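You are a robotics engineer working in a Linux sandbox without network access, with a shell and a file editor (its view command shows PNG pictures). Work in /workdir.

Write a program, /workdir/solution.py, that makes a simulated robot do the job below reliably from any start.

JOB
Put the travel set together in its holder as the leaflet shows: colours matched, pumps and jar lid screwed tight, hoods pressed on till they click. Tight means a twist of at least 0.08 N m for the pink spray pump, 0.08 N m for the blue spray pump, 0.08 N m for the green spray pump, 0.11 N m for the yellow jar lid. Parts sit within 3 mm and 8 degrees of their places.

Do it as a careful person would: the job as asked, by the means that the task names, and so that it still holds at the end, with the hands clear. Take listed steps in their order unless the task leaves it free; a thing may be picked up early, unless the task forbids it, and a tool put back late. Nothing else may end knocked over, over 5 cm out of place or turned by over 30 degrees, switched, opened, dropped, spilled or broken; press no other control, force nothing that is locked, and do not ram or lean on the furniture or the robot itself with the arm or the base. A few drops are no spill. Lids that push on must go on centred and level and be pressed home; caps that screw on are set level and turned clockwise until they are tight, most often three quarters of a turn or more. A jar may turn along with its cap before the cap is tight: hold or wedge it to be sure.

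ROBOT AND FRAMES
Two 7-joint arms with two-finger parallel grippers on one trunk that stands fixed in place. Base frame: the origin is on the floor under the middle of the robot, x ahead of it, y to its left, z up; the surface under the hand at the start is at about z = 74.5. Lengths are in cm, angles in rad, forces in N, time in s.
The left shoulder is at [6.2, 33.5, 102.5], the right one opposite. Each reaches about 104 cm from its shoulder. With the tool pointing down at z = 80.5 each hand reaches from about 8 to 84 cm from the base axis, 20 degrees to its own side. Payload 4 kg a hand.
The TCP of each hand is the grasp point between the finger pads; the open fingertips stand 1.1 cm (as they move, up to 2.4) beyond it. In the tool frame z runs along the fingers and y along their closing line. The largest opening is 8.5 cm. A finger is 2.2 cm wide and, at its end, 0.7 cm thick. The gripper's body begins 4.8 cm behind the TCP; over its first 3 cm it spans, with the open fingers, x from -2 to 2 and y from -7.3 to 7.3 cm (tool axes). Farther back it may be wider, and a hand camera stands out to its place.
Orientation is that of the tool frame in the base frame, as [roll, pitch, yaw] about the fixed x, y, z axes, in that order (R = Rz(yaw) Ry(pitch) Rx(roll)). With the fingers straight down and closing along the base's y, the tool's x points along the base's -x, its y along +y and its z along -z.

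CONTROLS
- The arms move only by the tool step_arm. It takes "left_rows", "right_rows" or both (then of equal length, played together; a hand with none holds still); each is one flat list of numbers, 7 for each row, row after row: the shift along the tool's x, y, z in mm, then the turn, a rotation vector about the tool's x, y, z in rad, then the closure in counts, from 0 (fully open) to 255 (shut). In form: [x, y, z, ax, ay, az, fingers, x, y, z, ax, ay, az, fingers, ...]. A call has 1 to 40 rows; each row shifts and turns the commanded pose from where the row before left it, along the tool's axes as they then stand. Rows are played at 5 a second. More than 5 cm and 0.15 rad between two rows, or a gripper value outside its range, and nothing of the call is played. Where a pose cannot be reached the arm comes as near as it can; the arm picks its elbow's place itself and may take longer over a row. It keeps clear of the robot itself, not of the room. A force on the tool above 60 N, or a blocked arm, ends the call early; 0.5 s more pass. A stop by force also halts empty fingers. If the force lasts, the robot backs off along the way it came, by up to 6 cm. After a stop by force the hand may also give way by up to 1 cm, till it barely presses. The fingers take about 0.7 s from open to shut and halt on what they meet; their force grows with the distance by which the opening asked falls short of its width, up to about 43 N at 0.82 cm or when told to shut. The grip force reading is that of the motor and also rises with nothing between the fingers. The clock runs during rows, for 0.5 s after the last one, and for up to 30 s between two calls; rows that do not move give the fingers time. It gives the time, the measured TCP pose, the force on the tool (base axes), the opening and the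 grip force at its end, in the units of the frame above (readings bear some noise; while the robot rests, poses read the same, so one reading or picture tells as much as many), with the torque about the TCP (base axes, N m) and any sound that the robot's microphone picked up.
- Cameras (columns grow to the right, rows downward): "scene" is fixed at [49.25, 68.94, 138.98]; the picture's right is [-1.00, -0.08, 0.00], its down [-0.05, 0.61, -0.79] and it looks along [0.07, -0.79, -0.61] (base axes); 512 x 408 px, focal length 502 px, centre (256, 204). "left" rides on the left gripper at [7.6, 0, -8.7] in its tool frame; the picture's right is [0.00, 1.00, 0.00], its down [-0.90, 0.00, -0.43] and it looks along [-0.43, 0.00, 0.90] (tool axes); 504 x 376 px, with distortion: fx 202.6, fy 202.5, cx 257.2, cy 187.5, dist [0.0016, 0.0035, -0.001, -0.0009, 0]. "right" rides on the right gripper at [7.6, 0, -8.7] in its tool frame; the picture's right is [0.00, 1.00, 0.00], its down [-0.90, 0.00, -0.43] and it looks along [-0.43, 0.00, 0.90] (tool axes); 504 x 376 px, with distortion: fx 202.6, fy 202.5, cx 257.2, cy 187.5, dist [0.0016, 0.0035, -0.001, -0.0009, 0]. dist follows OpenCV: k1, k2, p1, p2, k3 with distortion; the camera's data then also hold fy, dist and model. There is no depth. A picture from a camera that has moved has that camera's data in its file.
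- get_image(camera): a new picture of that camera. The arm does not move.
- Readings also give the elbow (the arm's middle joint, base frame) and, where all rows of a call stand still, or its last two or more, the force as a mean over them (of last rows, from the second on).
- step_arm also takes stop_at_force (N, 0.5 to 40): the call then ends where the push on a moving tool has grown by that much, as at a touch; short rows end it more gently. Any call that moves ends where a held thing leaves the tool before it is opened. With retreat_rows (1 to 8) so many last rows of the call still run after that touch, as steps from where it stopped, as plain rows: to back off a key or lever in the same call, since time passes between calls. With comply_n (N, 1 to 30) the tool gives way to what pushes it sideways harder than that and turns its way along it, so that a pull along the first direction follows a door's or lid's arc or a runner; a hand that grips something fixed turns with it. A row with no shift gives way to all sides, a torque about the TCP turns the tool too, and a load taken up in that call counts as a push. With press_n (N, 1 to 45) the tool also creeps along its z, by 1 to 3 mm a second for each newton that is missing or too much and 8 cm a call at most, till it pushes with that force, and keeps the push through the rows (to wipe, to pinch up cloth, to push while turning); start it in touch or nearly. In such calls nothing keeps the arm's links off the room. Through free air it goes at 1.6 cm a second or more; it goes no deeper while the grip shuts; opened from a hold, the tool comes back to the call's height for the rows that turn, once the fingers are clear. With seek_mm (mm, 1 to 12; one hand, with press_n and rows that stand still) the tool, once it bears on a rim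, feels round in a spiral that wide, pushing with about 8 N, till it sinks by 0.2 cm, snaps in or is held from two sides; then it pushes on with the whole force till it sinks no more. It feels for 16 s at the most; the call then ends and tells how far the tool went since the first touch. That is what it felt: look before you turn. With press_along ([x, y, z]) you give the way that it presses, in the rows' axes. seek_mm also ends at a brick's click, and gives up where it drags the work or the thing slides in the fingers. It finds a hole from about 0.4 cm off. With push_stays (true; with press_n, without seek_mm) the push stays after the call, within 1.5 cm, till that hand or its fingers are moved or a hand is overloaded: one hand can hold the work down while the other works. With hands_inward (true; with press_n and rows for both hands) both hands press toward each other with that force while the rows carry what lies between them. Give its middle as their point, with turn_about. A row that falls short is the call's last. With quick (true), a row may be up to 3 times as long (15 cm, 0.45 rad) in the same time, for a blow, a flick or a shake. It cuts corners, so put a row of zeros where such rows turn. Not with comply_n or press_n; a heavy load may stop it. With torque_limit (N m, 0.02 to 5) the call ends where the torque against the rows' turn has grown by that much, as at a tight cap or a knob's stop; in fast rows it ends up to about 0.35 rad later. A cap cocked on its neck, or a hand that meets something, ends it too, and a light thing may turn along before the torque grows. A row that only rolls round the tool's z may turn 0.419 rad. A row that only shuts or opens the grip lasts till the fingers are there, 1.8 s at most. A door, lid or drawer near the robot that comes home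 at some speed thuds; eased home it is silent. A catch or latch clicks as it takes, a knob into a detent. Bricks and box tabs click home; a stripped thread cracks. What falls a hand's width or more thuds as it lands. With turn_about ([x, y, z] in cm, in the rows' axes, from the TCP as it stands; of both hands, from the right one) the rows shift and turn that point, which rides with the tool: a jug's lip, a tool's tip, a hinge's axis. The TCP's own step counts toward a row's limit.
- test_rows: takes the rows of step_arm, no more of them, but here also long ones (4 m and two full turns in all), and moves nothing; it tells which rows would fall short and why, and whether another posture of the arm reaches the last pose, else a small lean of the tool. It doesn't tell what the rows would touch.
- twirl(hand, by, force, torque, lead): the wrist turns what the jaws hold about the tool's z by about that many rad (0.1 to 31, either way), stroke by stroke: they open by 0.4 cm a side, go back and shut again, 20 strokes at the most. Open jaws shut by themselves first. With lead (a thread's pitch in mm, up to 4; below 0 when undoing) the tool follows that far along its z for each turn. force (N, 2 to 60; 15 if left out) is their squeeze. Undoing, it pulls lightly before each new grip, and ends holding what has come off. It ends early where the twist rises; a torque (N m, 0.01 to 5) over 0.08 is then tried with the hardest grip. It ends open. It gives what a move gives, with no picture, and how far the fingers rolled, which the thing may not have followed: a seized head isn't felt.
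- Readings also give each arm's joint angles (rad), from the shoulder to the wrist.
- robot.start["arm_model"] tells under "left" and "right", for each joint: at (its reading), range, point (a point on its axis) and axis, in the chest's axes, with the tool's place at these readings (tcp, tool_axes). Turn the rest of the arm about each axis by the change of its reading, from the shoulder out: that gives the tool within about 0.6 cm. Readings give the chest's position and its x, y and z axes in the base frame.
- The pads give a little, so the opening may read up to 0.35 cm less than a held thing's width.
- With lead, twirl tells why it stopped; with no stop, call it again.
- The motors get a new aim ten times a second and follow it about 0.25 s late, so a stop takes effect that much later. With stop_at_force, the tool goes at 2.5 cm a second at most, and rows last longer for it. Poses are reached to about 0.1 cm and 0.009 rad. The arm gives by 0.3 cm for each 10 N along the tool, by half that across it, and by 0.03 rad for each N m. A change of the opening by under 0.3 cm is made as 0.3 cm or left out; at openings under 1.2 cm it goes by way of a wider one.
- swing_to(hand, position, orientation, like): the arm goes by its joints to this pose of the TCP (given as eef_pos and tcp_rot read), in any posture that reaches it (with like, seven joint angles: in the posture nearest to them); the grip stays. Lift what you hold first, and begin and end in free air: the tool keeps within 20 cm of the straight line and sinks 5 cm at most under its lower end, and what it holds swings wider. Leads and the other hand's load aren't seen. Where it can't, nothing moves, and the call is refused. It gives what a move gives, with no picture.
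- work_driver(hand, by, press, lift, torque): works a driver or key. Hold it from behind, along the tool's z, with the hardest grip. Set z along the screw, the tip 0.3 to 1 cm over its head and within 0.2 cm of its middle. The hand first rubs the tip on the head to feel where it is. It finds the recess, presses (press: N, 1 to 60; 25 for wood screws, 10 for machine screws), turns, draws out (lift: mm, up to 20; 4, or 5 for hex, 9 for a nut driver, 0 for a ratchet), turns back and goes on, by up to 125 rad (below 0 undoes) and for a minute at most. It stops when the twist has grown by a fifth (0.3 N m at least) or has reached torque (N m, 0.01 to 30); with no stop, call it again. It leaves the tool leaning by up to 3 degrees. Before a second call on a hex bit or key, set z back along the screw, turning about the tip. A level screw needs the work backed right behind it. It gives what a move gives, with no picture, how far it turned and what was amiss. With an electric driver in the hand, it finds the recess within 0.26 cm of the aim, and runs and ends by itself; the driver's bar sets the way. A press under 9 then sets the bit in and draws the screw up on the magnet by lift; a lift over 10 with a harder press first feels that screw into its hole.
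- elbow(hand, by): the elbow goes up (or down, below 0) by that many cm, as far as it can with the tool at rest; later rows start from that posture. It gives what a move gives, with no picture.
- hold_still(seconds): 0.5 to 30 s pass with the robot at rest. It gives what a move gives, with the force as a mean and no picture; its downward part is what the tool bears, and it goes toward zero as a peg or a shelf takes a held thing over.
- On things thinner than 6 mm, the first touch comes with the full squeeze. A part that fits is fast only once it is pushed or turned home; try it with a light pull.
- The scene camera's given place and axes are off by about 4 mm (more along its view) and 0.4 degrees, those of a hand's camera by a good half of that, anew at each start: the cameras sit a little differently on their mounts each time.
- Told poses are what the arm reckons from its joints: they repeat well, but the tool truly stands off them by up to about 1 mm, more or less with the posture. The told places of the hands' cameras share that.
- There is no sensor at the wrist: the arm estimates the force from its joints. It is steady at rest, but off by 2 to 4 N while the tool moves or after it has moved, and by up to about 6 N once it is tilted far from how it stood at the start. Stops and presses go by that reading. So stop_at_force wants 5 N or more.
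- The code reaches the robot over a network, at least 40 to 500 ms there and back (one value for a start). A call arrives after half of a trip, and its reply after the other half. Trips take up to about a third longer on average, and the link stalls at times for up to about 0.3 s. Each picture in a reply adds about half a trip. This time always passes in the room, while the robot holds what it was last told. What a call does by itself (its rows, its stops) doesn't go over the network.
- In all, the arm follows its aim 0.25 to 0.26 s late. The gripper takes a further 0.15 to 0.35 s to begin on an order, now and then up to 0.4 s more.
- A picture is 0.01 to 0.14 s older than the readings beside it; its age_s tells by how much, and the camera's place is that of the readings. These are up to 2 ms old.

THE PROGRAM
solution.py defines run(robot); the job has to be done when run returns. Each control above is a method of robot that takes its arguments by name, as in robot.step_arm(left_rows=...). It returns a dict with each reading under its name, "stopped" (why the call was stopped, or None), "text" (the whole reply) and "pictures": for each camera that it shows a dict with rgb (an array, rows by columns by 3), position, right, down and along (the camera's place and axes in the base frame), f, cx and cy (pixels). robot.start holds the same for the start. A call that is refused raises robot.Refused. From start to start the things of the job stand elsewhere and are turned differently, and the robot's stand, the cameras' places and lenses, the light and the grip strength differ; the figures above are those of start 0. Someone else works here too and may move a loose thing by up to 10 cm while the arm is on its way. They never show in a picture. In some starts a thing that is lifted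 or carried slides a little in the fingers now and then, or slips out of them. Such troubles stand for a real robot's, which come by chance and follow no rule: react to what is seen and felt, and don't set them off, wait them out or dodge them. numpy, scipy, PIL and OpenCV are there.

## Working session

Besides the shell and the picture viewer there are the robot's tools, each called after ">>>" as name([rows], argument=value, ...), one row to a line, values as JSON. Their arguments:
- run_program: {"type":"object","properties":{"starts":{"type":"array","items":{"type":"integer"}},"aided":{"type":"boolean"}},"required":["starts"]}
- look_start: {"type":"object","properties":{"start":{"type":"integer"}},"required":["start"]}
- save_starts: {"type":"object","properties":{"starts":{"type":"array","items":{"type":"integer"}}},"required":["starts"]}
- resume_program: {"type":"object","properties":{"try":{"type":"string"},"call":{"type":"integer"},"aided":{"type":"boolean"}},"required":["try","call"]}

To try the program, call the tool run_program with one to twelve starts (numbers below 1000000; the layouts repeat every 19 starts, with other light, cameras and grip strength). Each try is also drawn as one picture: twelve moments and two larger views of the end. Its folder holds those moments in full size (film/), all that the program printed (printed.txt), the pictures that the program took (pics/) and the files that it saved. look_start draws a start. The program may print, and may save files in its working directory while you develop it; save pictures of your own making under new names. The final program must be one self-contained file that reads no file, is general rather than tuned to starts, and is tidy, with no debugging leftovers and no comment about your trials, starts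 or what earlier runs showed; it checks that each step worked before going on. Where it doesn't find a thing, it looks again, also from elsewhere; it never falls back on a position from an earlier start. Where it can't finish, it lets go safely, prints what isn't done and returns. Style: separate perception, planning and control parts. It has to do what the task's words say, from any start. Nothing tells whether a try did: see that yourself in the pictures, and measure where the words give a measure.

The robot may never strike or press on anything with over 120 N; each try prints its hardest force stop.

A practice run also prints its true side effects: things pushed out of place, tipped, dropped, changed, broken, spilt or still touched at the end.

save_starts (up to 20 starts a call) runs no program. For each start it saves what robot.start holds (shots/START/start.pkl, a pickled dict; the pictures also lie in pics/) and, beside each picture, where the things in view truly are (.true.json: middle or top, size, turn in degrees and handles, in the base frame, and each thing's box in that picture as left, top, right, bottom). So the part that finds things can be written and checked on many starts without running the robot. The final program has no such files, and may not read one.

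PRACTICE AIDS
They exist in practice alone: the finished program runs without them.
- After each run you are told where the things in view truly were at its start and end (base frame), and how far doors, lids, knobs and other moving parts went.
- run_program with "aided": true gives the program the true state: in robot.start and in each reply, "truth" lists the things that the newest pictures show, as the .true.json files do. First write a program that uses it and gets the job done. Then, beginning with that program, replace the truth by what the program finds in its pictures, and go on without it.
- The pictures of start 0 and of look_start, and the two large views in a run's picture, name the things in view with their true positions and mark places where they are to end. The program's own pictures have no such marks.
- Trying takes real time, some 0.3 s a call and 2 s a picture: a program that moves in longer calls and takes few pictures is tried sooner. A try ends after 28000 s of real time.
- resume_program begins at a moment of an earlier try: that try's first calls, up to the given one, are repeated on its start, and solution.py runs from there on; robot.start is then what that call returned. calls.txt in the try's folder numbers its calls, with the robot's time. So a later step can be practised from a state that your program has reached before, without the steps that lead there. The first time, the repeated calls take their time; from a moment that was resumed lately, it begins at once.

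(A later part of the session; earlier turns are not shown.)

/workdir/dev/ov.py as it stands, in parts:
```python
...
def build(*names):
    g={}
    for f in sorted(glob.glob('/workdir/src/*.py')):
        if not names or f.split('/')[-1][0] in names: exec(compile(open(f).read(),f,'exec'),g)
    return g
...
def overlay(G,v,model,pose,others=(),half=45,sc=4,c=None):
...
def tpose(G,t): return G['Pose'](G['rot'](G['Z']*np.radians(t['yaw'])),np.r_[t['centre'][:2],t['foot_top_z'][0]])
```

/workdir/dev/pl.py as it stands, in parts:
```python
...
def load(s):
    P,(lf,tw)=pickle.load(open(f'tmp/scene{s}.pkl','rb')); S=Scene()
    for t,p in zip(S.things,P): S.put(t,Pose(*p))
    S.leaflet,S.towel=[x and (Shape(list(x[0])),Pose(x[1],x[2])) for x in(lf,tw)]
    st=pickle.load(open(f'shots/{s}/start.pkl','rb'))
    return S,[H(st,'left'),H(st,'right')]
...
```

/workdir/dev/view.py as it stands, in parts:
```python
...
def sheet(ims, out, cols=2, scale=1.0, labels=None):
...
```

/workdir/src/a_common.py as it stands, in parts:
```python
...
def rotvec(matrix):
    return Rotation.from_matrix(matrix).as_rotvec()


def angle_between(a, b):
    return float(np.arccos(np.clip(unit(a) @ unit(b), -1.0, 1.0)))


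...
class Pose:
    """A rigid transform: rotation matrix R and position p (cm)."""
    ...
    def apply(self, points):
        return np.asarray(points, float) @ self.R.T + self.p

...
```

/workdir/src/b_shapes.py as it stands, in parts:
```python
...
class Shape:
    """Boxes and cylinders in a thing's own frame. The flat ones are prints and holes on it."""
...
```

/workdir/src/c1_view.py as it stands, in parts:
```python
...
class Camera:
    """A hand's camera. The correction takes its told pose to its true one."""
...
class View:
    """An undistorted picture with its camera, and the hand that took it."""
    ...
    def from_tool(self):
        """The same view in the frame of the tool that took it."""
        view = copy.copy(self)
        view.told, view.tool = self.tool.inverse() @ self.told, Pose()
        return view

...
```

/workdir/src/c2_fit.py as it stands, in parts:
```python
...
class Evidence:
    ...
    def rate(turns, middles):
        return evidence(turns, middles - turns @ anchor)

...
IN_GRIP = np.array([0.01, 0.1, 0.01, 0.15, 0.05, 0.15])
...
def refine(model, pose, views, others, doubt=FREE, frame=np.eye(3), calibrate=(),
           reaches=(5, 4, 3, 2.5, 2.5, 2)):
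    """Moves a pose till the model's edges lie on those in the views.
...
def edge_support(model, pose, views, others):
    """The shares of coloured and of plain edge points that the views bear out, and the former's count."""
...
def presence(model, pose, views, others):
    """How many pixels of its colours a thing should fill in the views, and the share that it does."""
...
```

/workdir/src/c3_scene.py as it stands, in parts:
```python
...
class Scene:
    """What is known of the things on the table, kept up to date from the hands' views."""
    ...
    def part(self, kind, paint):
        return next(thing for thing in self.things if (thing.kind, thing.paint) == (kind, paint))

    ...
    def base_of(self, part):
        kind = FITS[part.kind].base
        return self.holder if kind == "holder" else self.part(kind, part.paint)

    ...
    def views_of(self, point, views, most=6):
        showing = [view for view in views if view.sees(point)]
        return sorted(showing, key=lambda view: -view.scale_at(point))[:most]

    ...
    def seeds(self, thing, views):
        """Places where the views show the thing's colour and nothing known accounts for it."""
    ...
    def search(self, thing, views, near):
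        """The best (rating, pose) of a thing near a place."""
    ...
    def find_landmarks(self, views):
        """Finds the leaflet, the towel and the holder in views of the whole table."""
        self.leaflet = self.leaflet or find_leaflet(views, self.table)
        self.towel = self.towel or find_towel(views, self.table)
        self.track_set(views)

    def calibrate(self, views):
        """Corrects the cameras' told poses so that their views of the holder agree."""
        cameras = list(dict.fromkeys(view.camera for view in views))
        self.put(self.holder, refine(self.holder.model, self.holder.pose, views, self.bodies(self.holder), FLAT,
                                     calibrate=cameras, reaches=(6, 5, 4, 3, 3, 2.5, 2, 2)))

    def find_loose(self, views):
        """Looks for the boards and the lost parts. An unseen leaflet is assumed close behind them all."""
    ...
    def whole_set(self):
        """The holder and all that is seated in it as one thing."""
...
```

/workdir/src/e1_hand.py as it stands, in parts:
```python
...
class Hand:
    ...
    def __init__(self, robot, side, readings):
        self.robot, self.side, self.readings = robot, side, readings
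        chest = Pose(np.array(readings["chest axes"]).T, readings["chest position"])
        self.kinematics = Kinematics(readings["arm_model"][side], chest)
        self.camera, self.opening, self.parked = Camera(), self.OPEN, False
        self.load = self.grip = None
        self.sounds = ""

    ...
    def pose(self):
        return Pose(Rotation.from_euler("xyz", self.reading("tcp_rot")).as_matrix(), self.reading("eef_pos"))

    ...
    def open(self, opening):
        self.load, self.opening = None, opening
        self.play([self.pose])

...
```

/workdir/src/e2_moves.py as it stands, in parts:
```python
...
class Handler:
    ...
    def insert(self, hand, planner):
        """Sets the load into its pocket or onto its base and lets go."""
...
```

View /workdir/tmp/a.png

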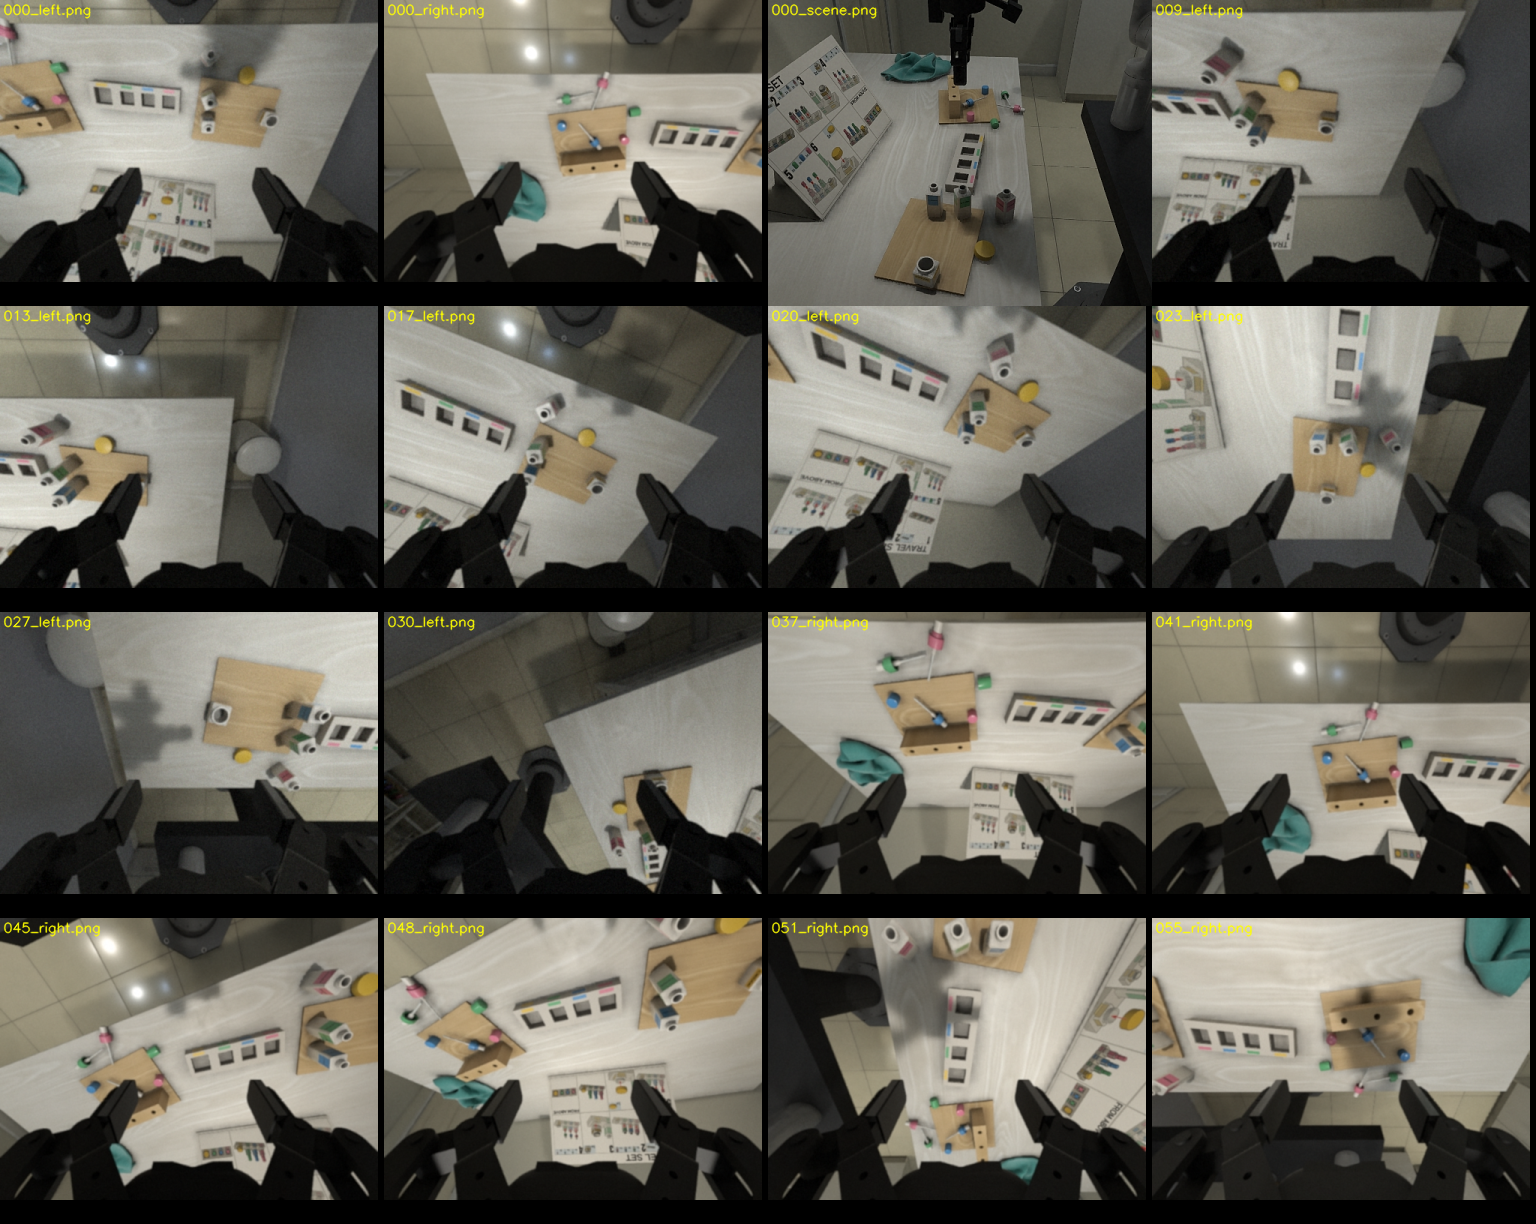

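```bash
cd /workdir && cat > dev/rp.py <<'E'
"""offline replay of a traced run: R=Run('017_start0'); R.scene(i) state before picture i; R.view(i)"""
import sys,time,pickle,glob; sys.path.insert(0,'/workdir/dev')
from ov import *; from view import sheet, load as loadim
G=build(); globals().update(G)
np.set_printoptions(suppress=True,linewidth=200,precision=2)
def PP(x): return None if x is None else Pose(*x)
class Run:
    def __init__(s,name):
        s.dir='/workdir/runs/'+name; s.L,s.states=pickle.load(open(s.dir+'/log.pkl','rb')); s.cams={h:Camera() for h in('left','right')}
        s.start=int(name.split('start')[1].split('_')[0]); s.cache={}
    def idx(s,n): return next(i for i,l in enumerate(s.L) if l['n']>=n)
    def between(s,a,b): return [i for i,l in enumerate(s.L) if a<=l['n']<=b]
    def scene(s,i,cams=True):
        st=s.L[i]['state']; S=Scene()
        for t,(p,ls,seated,ins,f) in zip(S.things,st['things']):
            t.pose,t.last_seen,t.in_seat,t.fastened=PP(p),ls,PP(ins),f
            if seated: t.seat=S.base_of(t)
        S.leaflet,S.towel=[x and (Shape(list(x[0])),PP(x[1])) for x in st['fix']]
        if cams:
            for h,c in zip(('left','right'),st['cams']): s.cams[h].correction=PP(c)
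        return S
    def load(s,i,S):
        l=s.L[i]; x=l['state']['loads'][l['cam']=='right']
        return x and (next(t for t in S.things if t.name==x[0]),PP(x[1]),x[2])
    def view(s,i):
        if i not in s.cache:
            l=s.L[i]; h=l['cam']; r=l['read']; pic=dict(l['pic'],rgb=loadim(f"{s.dir}/pics/{l['n']:03d}_{h}.png"))
            s.cache[i]=View(pic,s.cams[h],Pose(Rotation.from_euler('xyz',r[h+'_tcp_rot']).as_matrix(),r[h+'_eef_pos']),r[h+'_finger_gap'])
        return s.cache[i]
    def truth(s,i,t):
        for j in range(i,-1,-1):
            for v in s.L[j]['truth'] or ():
                n=v['name']
                if n.split()[-1]==t.name.split()[-1] and (not t.is_part or n.split()[0]==t.name.split()[0]): return v
    def err(s,i,t,pose):
        v=s.truth(i,t)
        if pose is None or v is None: return 'None'
        return '%s %.0f/%s'%(np.round((pose.apply(t.model.shape.middle)-v['centre'])*10).astype(int),np.degrees(angle_between(pose.axis,Z)),v.get('tilt'))
E
cat > /tmp/t.py <<'E'
import sys; sys.path.insert(0,'dev')
from rp import *
R=Run('017_start0'); S=R.scene(0); V=[R.view(i) for i in range(14)]
w=S.whole_set()
for seed in S.seeds(w,V):
    r,p=S.search(w,V,seed); print(seed,round(r,2),R.err(13,S.holder,p))
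    if p is not None:
        vs=S.views_of(seed,V); print([ (v.camera is R.cams['left'],np.round(edge_support(w.model,p,[v],[]),2)) for v in vs], presence(w.model,p,vs,[]))
S.holder.pose=tpose(G,R.truth(13,S.holder)); S.calibrate(V)
print([(np.degrees(rotvec(c.correction.R)),c.correction.p) for c in R.cams.values()],S.rate(S.holder,S.holder.pose,S.views_of(S.holder.centre,V)),R.err(13,S.holder,S.holder.pose))
S.find_landmarks(V); S.find_loose(V)
for t in S.things: print(t.name,R.err(13,t,t.pose), t.pose and round(S.rate(t,t.pose,S.views_of(t.centre,V)),2))
E
python /tmp/t.py
```

```text
Traceback (most recent call last):
  File "/tmp/t.py", line 3, in <module>
    R=Run('017_start0'); S=R.scene(0); V=[R.view(i) for i in range(14)]
                                          ~~~~~~^^^
  File "/workdir/dev/rp.py", line 27, in view
    l=s.L[i]; h=l['cam']; r=l['read']; pic=dict(l['pic'],rgb=loadim(f"{s.dir}/pics/{l['n']:03d}_{h}.png"))
                                                             ~~~~~~^^^^^^^^^^^^^^^^^^^^^^^^^^^^^^^^^^^^^^
  File "/workdir/dev/view.py", line 14, in load
    def load(p): return np.array(Image.open(p).convert('RGB'))
                                 ~~~~~~~~~~^^^
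FileNotFoundError: [Errno 2] No such file or directory: '/workdir/runs/017_start0/pics/007_left.png'
```

```bash
cd /workdir && head -24 runs/017_start0/calls.txt | tr '\n' ';'; python - <<'E'
p='dev/rp.py'; s=open(p).read()
s=s.replace("s.cache={}","s.cache={}\n        s.files=sorted((f for f in glob.glob(s.dir+'/pics/*.png') if not f.split('/')[-1].startswith('000')),key=lambda f:int(f.split('/')[-1].split('_')[0]))")
s=s.replace('''loadim(f"{s.dir}/pics/{l['n']:03d}_{h}.png")''','loadim(s.files[i])')
open(p,'w').write(s)
import sys; sys.path.insert(0,'dev')
from rp import *
R=Run('017_start0'); print(len(R.L),len(R.files),[l['n'] for l in R.L[:8]],R.L[-1]['n'],R.files[-1])
E
python /tmp/t.py
```

```text
1 0.2 s test_rows;2 1.4 s step_arm;3 1.6 s test_rows;4 7.7 s step_arm;5 7.9 s test_rows;6 13.3 s step_arm;7 13.7 s get_image;8 14.0 s test_rows;9 19.2 s step_arm;10 19.3 s get_image;11 19.6 s test_rows;12 24.8 s step_arm;13 25.0 s get_image;14 25.3 s test_rows;15 26.8 s step_arm;16 27.0 s get_image;17 27.3 s test_rows;18 29.2 s step_arm;19 29.3 s get_image;20 29.7 s test_rows;21 31.7 s step_arm;22 31.9 s get_image;23 32.2 s test_rows;24 34.0 s step_arm;1596 1596 [7, 10, 13, 16, 19, 22, 25, 30] 5352 /workdir/runs/017_start0/pics/5445_right.png
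[ 50.  -47.   77.1] -0.33 [ -26 -332    0] 0/0
[(False, array([  0.08,   0.11, 108.  ])), (False, array([ 0.01,  0.1 , 93.  ])), (False, array([ 0.03,  0.13, 91.  ])), (False, array([ 0.05,  0.13, 81.  ])), (False, array([ 0.03,  0.13, 49.  ])), (False, array([ 0.  ,  0.13, 89.  ]))] (np.float64(799.4157687445468), np.float64(0.4226879598730056))
[ 55.  -37.5  77.1] -0.15 [  44 -279    0] 0/0
[(False, array([ 0.05,  0.1 , 88.  ])), (False, array([  0.07,   0.12, 193.  ])), (False, array([  0.04,   0.17, 143.  ])), (False, array([  0.07,   0.17, 188.  ])), (False, array([  0.02,   0.19, 103.  ])), (False, array([ 0.08,  0.25, 73.  ]))] (np.float64(1065.1270971991494), np.float64(0.42179276096676616))
[51.  -6.  77.1] 0.85 [-3  0  0] 0/0
[(False, array([  0.15,   0.4 , 184.  ])), (True, array([ 0.71,  0.59, 66.  ])), (True, array([  0.88,   0.7 , 184.  ])), (False, array([ 0.64,  0.4 , 88.  ])), (False, array([  0.45,   0.62, 181.  ])), (True, array([  0.38,   0.53, 174.  ]))] (np.float64(1637.4472335743476), np.float64(0.6849885346253372))
[61.5 11.5 77.1] -0.37 [  7 226   0] 0/0
[(False, array([ 0. ,  0.1, 31. ])), (True, array([ 0.  ,  0.21, 95.  ])), (True, array([  0.06,   0.09, 183.  ])), (True, array([ 0.  ,  0.12, 98.  ])), (False, array([ 0.02,  0.07, 92.  ])), (True, array([ 0.01,  0.18, 94.  ]))] (np.float64(1030.9805594607121), np.float64(0.17038175496942873))
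[34.   7.  77.1] -0.25 [-326  201    0] 0/0
[(True, array([ 0.  ,  0.19, 32.  ])), (False, array([  0.  ,   0.17, 100.  ])), (False, array([0., 0., 0.])), (True, array([  0.  ,   0.26, 176.  ])), (True, array([ 0.  ,  0.15, 96.  ]))] (np.float64(296.7104713092424), np.float64(0.0))
[(array([ 0.  , -0.02, -0.02]), array([-0.31, -0.06,  0.58])), (array([-0.25,  0.2 ,  0.  ]), array([0.06, 0.28, 0.36]))] 1.6543116506200923 [0 0 0] 0/0
holder [0 0 0] 0/0 1.65
pump rack [ 0 -1  0] 0/0 1.59
bottle board [1 0 0] 0/0 1.48
pink bottle [ 0 -1  0] 0/0 1.25
blue bottle None None
green bottle [ 0 -1  0] 0/0 1.18
yellow jar [ 0 -1  1] 0/0 1.29
pink pump [ 0 -1  0] 90/90 1.32
blue pump [ 0 -1  0] 90/90 1.26
green pump [0 0 0] 90/90 1.05
pink hood [ 0 -1  0] 180/0 1.72
blue hood [ 0 -1  0] 0/0 1.61
green hood [ 1 -2  0] 90/90 1.51
yellow lid [ 0 -1 -1] 164/12 1.73
```

```bash
cd /workdir && cat > /tmp/t.py <<'E'
import sys; sys.path.insert(0,'dev')
from rp import *
R=Run('017_start3'); ims=[]
for n in (294,296,706,1022,1024,927,1302,1620):
    i=R.idx(n); S=R.scene(i); part,held,w=R.load(i,S); v=R.view(i).from_tool()
    p=refine(part.model,held,[v],[],IN_GRIP)
    print(n,np.round(edge_support(part.model,held,[v],[]),2),np.round(edge_support(part.model,p,[v],[]),2),np.round(presence(part.model,p,[v],[]),2))
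    ims.append(overlay(G,v,part.model,held,half=75,sc=2.5))
sheet(ims,'tmp/a.png',cols=4)
import json
for s in range(19):
    st=pickle.load(open(f'shots/{s}/start.pkl','rb')); print(s,st['pictures']['scene']['position'],end=';')
print(st['arm_model']['left']['range'])
E
python /tmp/t.py; grep -v "test_rows" runs/017_start3/printed.txt | awk '$1>2440' | grep -v "drift\|seated?" | cut -c1-170 | head -90
```

```text
294 [ 0.55  0.44 21.  ] [ 0.59  0.67 21.  ] [749.78   0.91]
296 [ 0.51  0.44 19.  ] [ 0.61  0.56 20.  ] [813.76   0.94]
706 [ 0.58  0.6  22.  ] [ 0.37  0.77 21.  ] [931.6   1. ]
1022 [ 0.59  0.7  24.  ] [ 0.44  0.77 21.  ] [899.3   1. ]
1024 [ 0.43  0.55 24.  ] [ 0.44  0.54 19.  ] [907.26   1.  ]
927 [ 0.47  0.63 26.  ] [ 0.74  0.81 27.  ] [1002.13    0.99]
1302 [ 0.54  0.57 20.  ] [ 0.55  0.7  19.  ] [1009.84    0.86]
1620 [ 0.28  0.42 25.  ] [ 0.7  0.8 31. ] [570.84   0.84]
0 [ 49.25  68.94 138.98];1 [ 38.43  73.21 146.18];2 [ 27.39 -80.04 201.62];3 [ 25.43 -20.78 182.23];4 [ 19.27 -81.55 142.68];5 [ 20.02  52.12 154.15];6 [ 43.1  -92.54 123.34];7 [-14.52  26.72 157.36];8 [ 30.92 -66.01 165.4 ];9 [ 16.55 -11.92 181.69];10 [ 52.84  74.78 138.56];11 [  0.62 -91.01 145.15];12 [ 36.87  60.01 142.07];13 [  32.6  -121.72  159.17];14 [ 18.02   0.43 183.48];15 [ 26.03  75.25 144.61];16 [ 21.9   -6.52 185.63];17 [ 35.58  82.42 142.94];18 [   2.48 -100.13  169.47];[[-3.05433, 3.05433], [-2.19911, 2.19911], [-3.05433, 3.05433], [0.03491, 2.53073], [-3.05433, 3.05433], [-2.04204, 2.04204], [-3.05433, 3.05433]]
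the pink pump did not go in; looking again
the pink pump did not go in; looking again
pink pump: the pink pump did not go in
the blue pump did not go in; looking again
the blue pump cannot be put there as it is held; looking again
blue pump: the blue pump cannot be put there as it is held
green pump: no grip takes the green pump to its place
the blue pump did not go in; looking again
the blue pump cannot be put there as it is held; looking again
blue pump: the blue pump cannot be put there as it is held
yellow jar: the yellow jar is nowhere to be seen
green pump: swing_to was refused: it found no way there; nothing moved
the blue pump did not go in; looking again
the blue pump cannot be put there as it is held; looking again
blue pump: the blue pump cannot be put there as it is held
2442.8 #1670     twist 127 True z 84.90 gap 2.53 T -0.15
2456.0 #1678     twist 4 True z 85.05 gap 2.53 T -0.18
2482.1 #1695   set err [-1 -1  0] tilt 0/0 green pump seated fast err [ 0 -1  0] tilt 0/0
2482.1 #1695 == blue pump 1.7999999999999998
2499.0 #1706   located [56.37 -9.49 75.77] [-1.    0.07 -0.  ] err [ 0 -1  0] tilt 90/90
2499.0 #1706   plan ('left', np.float64(8.5), 'w2.5+1.9', 'tilt 30 yaw -4', '')
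2524.4 #1719     in hand (array([-0.62,  0.37,  1.11]), np.float64(-0.5)) pred err [-1  0 -1] tilt 90/90 fit err [-1 -1 -2] tilt 89/90
2527.0 #1721     in hand (array([0.07, 0.35, 0.42]), np.float64(0.0)) pred err [-1  0  0] tilt 90/90 fit err [-1 -1 -1] tilt 90/90
2532.3 #1724     in hand (array([-0.91, -0.12,  0.54]), np.float64(0.6)) pred err [0 0 1] tilt 0/2 fit err [ 0 -1  1] tilt 1/2
2535.1 #1726     in hand (array([-0.98, -0.16,  0.89]), np.float64(0.1)) pred err [0 0 1] tilt 0/2 fit err [ 0 -1  1] tilt 0/2
2535.1 #1726     feel tilt 60 yaw 108
2546.6 #1731     touch True left [-0.03 -0.05  0.8 ] F [-2.5, 3.1, 0.1]
2568.7 #1744     twist 150 False z 84.98 gap 2.53 T 0.24
2591.3 #1752     twist 150 False z 84.94 gap 2.53 T 0.09
2611.3 #1760     twist 150 False z 84.96 gap 2.53 T 0.2
2630.9 #1768     twist 150 False z 84.98 gap 2.53 T 0.35
2649.9 #1776     twist 124 True z 84.99 gap 2.56 T 0.06
2662.9 #1784     twist 3 True z 85.09 gap 2.56 T 0.26
2679.7 #1799   set err [ 0 -1  0] tilt 0/0 blue pump seated fast err [-1  0  0] tilt 0/0
2679.7 #1799 == pink hood 0.0
2696.1 #1810   located [ 39.5  -35.2   76.14] [-0.43 -0.02  0.9 ] err [0 0 0] tilt 25/26
2696.1 #1810   plan ('right', np.float64(4.2), 'w2.3+1.9', 'tilt 10 yaw 3', '')
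2711.8 #1821     in hand (array([-0.52,  0.33,  0.4 ]), np.float64(1.2)) pred err [ 0  0 -1] tilt 25/26 fit err [-1  0 -1] tilt 26/26
2715.0 #1823     in hand (array([-0.71,  0.33,  0.4 ]), np.float64(1.0)) pred err [ 0  0 -1] tilt 25/26 fit err [ 0  0 -2] tilt 26/26
2719.0 #1826     in hand (array([-0.76,  0.37,  0.46]), np.float64(1.4)) pred err [-1  0  0] tilt 0/1 fit err [-1 -1 -1] tilt 2/1
2721.8 #1828     in hand (array([-0.62,  0.34, -0.18]), np.float64(1.4)) pred err [-1  0 -1] tilt 0/0 fit err [-1 -1 -1] tilt 1/0
2721.8 #1828     feel tilt 15 yaw 40
2730.2 #1833     touch True left [0.01 0.05 0.66] F [1.2, 0.2, 1.7]
2743.2 #1844     touch True left [-0.03  0.02  0.55] F [2.0, -0.1, 0.9]
2745.1 #1845     press 15.0 z 88.79
2745.1 #1846     step_arm {'heard': 'snap'}
2747.1 #1846     press 25.0 z 88.67
2748.6 #1847   !! setback the right hand did not get where it was sent ['run', 'assemble', 'advance', 'fasten', 'press', 'withdraw', 'follow']
pink hood: the right hand did not get where it was sent
2757.9 #1856   set err [-1 -1  0] tilt 0/0 blue hood LOOSE UNFAST err [0 0 0] tilt 90/90
2757.9 #1856 == blue hood 0.0
2769.0 #1865   located [ 38.12 -20.28  75.67] [-1.   0.1  0. ] err [ 0 -1  0] tilt 90/90
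2769.0 #1865   plan ('left', np.float64(6.4), 'w2.3+1.9', 'tilt 30 yaw -6', '')
2791.1 #1878     in hand (array([-0.14,  0.07,  0.32]), np.float64(-0.0)) pred err [ 1  0 -1] tilt 90/90 fit err [ 1  0 -1] tilt 90/90
2793.4 #1880     in hand (array([0.1 , 0.08, 0.18]), np.float64(-0.0)) pred err [ 0  0 -1] tilt 90/90 fit err [ 1  0 -1] tilt 90/90
2800.1 #1883     in hand (array([-0.89,  0.01, -0.83]), np.float64(1.9)) pred err [ 0 -1 -1] tilt 0/1 fit err [ 0 -1  1] tilt 2/1
2802.9 #1885     in hand (array([-0.65,  0.06, -1.01]), np.float64(0.9)) pred err [ 0 -1  0] tilt 0/1 fit err [ 0 -1  1] tilt 1/1
2802.9 #1885     feel tilt 60 yaw 99
2811.7 #1890     touch True left [ 0.06 -0.04  0.55] F [-2.8, 1.6, 0.3]
2826.2 #1901     touch True left [ 0.06 -0.    0.45] F [-1.2, 1.3, 0.6]
2826.2 #1902     step_arm {'heard': 'snap'}
2828.1 #1902     press 15.0 z 88.69
2841.6 #1913   set err [-1 -1  0] tilt 0/0 blue hood LOOSE UNFAST err [ 0  0 -1] tilt 1/0
2841.6 #1913 == yellow jar 2.4
2911.9 #1967     SWING [ 49.13  -1.02 107.5 ] tilt 25 yaw 160 [ 2.85 -0.94  1.29  1.39  0.96  1.9   1.49]
2927.4 #1979   !! setback the yellow jar is nowhere to be seen ['run', 'run', 'assemble', 'advance', 'bring', 'locate']
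yellow jar: the yellow jar is nowhere to be seen
2949.2 #1991   set err [-1 -1  0] tilt 0/0 yellow jar LOOSE UNFAST 
2949.2 #1991 == yellow jar 3.0
2960.1 #2000   located [62.83  5.12 77.57] [ 0. -0.  1.] err [ 0 -1  1] tilt 0/0
2971.8 #2009   set err [-1 -1  0] tilt 0/0 yellow jar seated fast err [ 0 -1  1] tilt 0/0
2971.8 #2009 == pink pump 1.7999999999999998
2971.8 #2009   !! setback no hand gets at the pink pump ['_run_code', '<module>', 'run', 'run', 'assemble', 'advance', 'fasten']
pink pump: no hand gets at the pink pump
2984.1 #2018   set err [-1 -1  0] tilt 0/0 pink pump seated UNFAST err [-1  0  3] tilt 0/0
2984.1 #2018 == pink pump 2.4
2984.1 #2018   !! setback no hand gets at the pink pump ['_run_code', '<module>', 'run', 'run', 'assemble', 'advance', 'fasten']
pink pump: no hand gets at the pink pump
2995.2 #2027   set err [-1 -1  0] tilt 0/0 green pump seated UNFAST err [-1 -1  1] tilt 0/0
2995.2 #2027 == green pump 1.7999999999999998
3011.1 #2038     twist 4 True z 85.07 gap 2.53 T 0.26
3021.1 #2046     twist 3 True z 85.08 gap 2.53 T 0.05
3038.2 #2061   set err [-1 -1  0] tilt 0/0 green pump seated fast err [0 0 0] tilt 0/0
3038.2 #2061 == blue pump 2.4
3038.2 #2061   !! setback no hand gets at the blue pump ['_run_code', '<module>', 'run', 'run', 'assemble', 'advance', 'fasten']
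blue pump: no hand gets at the blue pump
3050.2 #2070   set err [-1 -1  0] tilt 0/0 pink pump seated UNFAST err [-1  0  2] tilt 0/0
3050.2 #2070 == pink pump 3.0
3050.2 #2070   !! setback no hand gets at the pink pump ['_run_code', '<module>', 'run', 'run', 'assemble', 'advance', 'fasten']
pink pump: no hand gets at the pink pump
```

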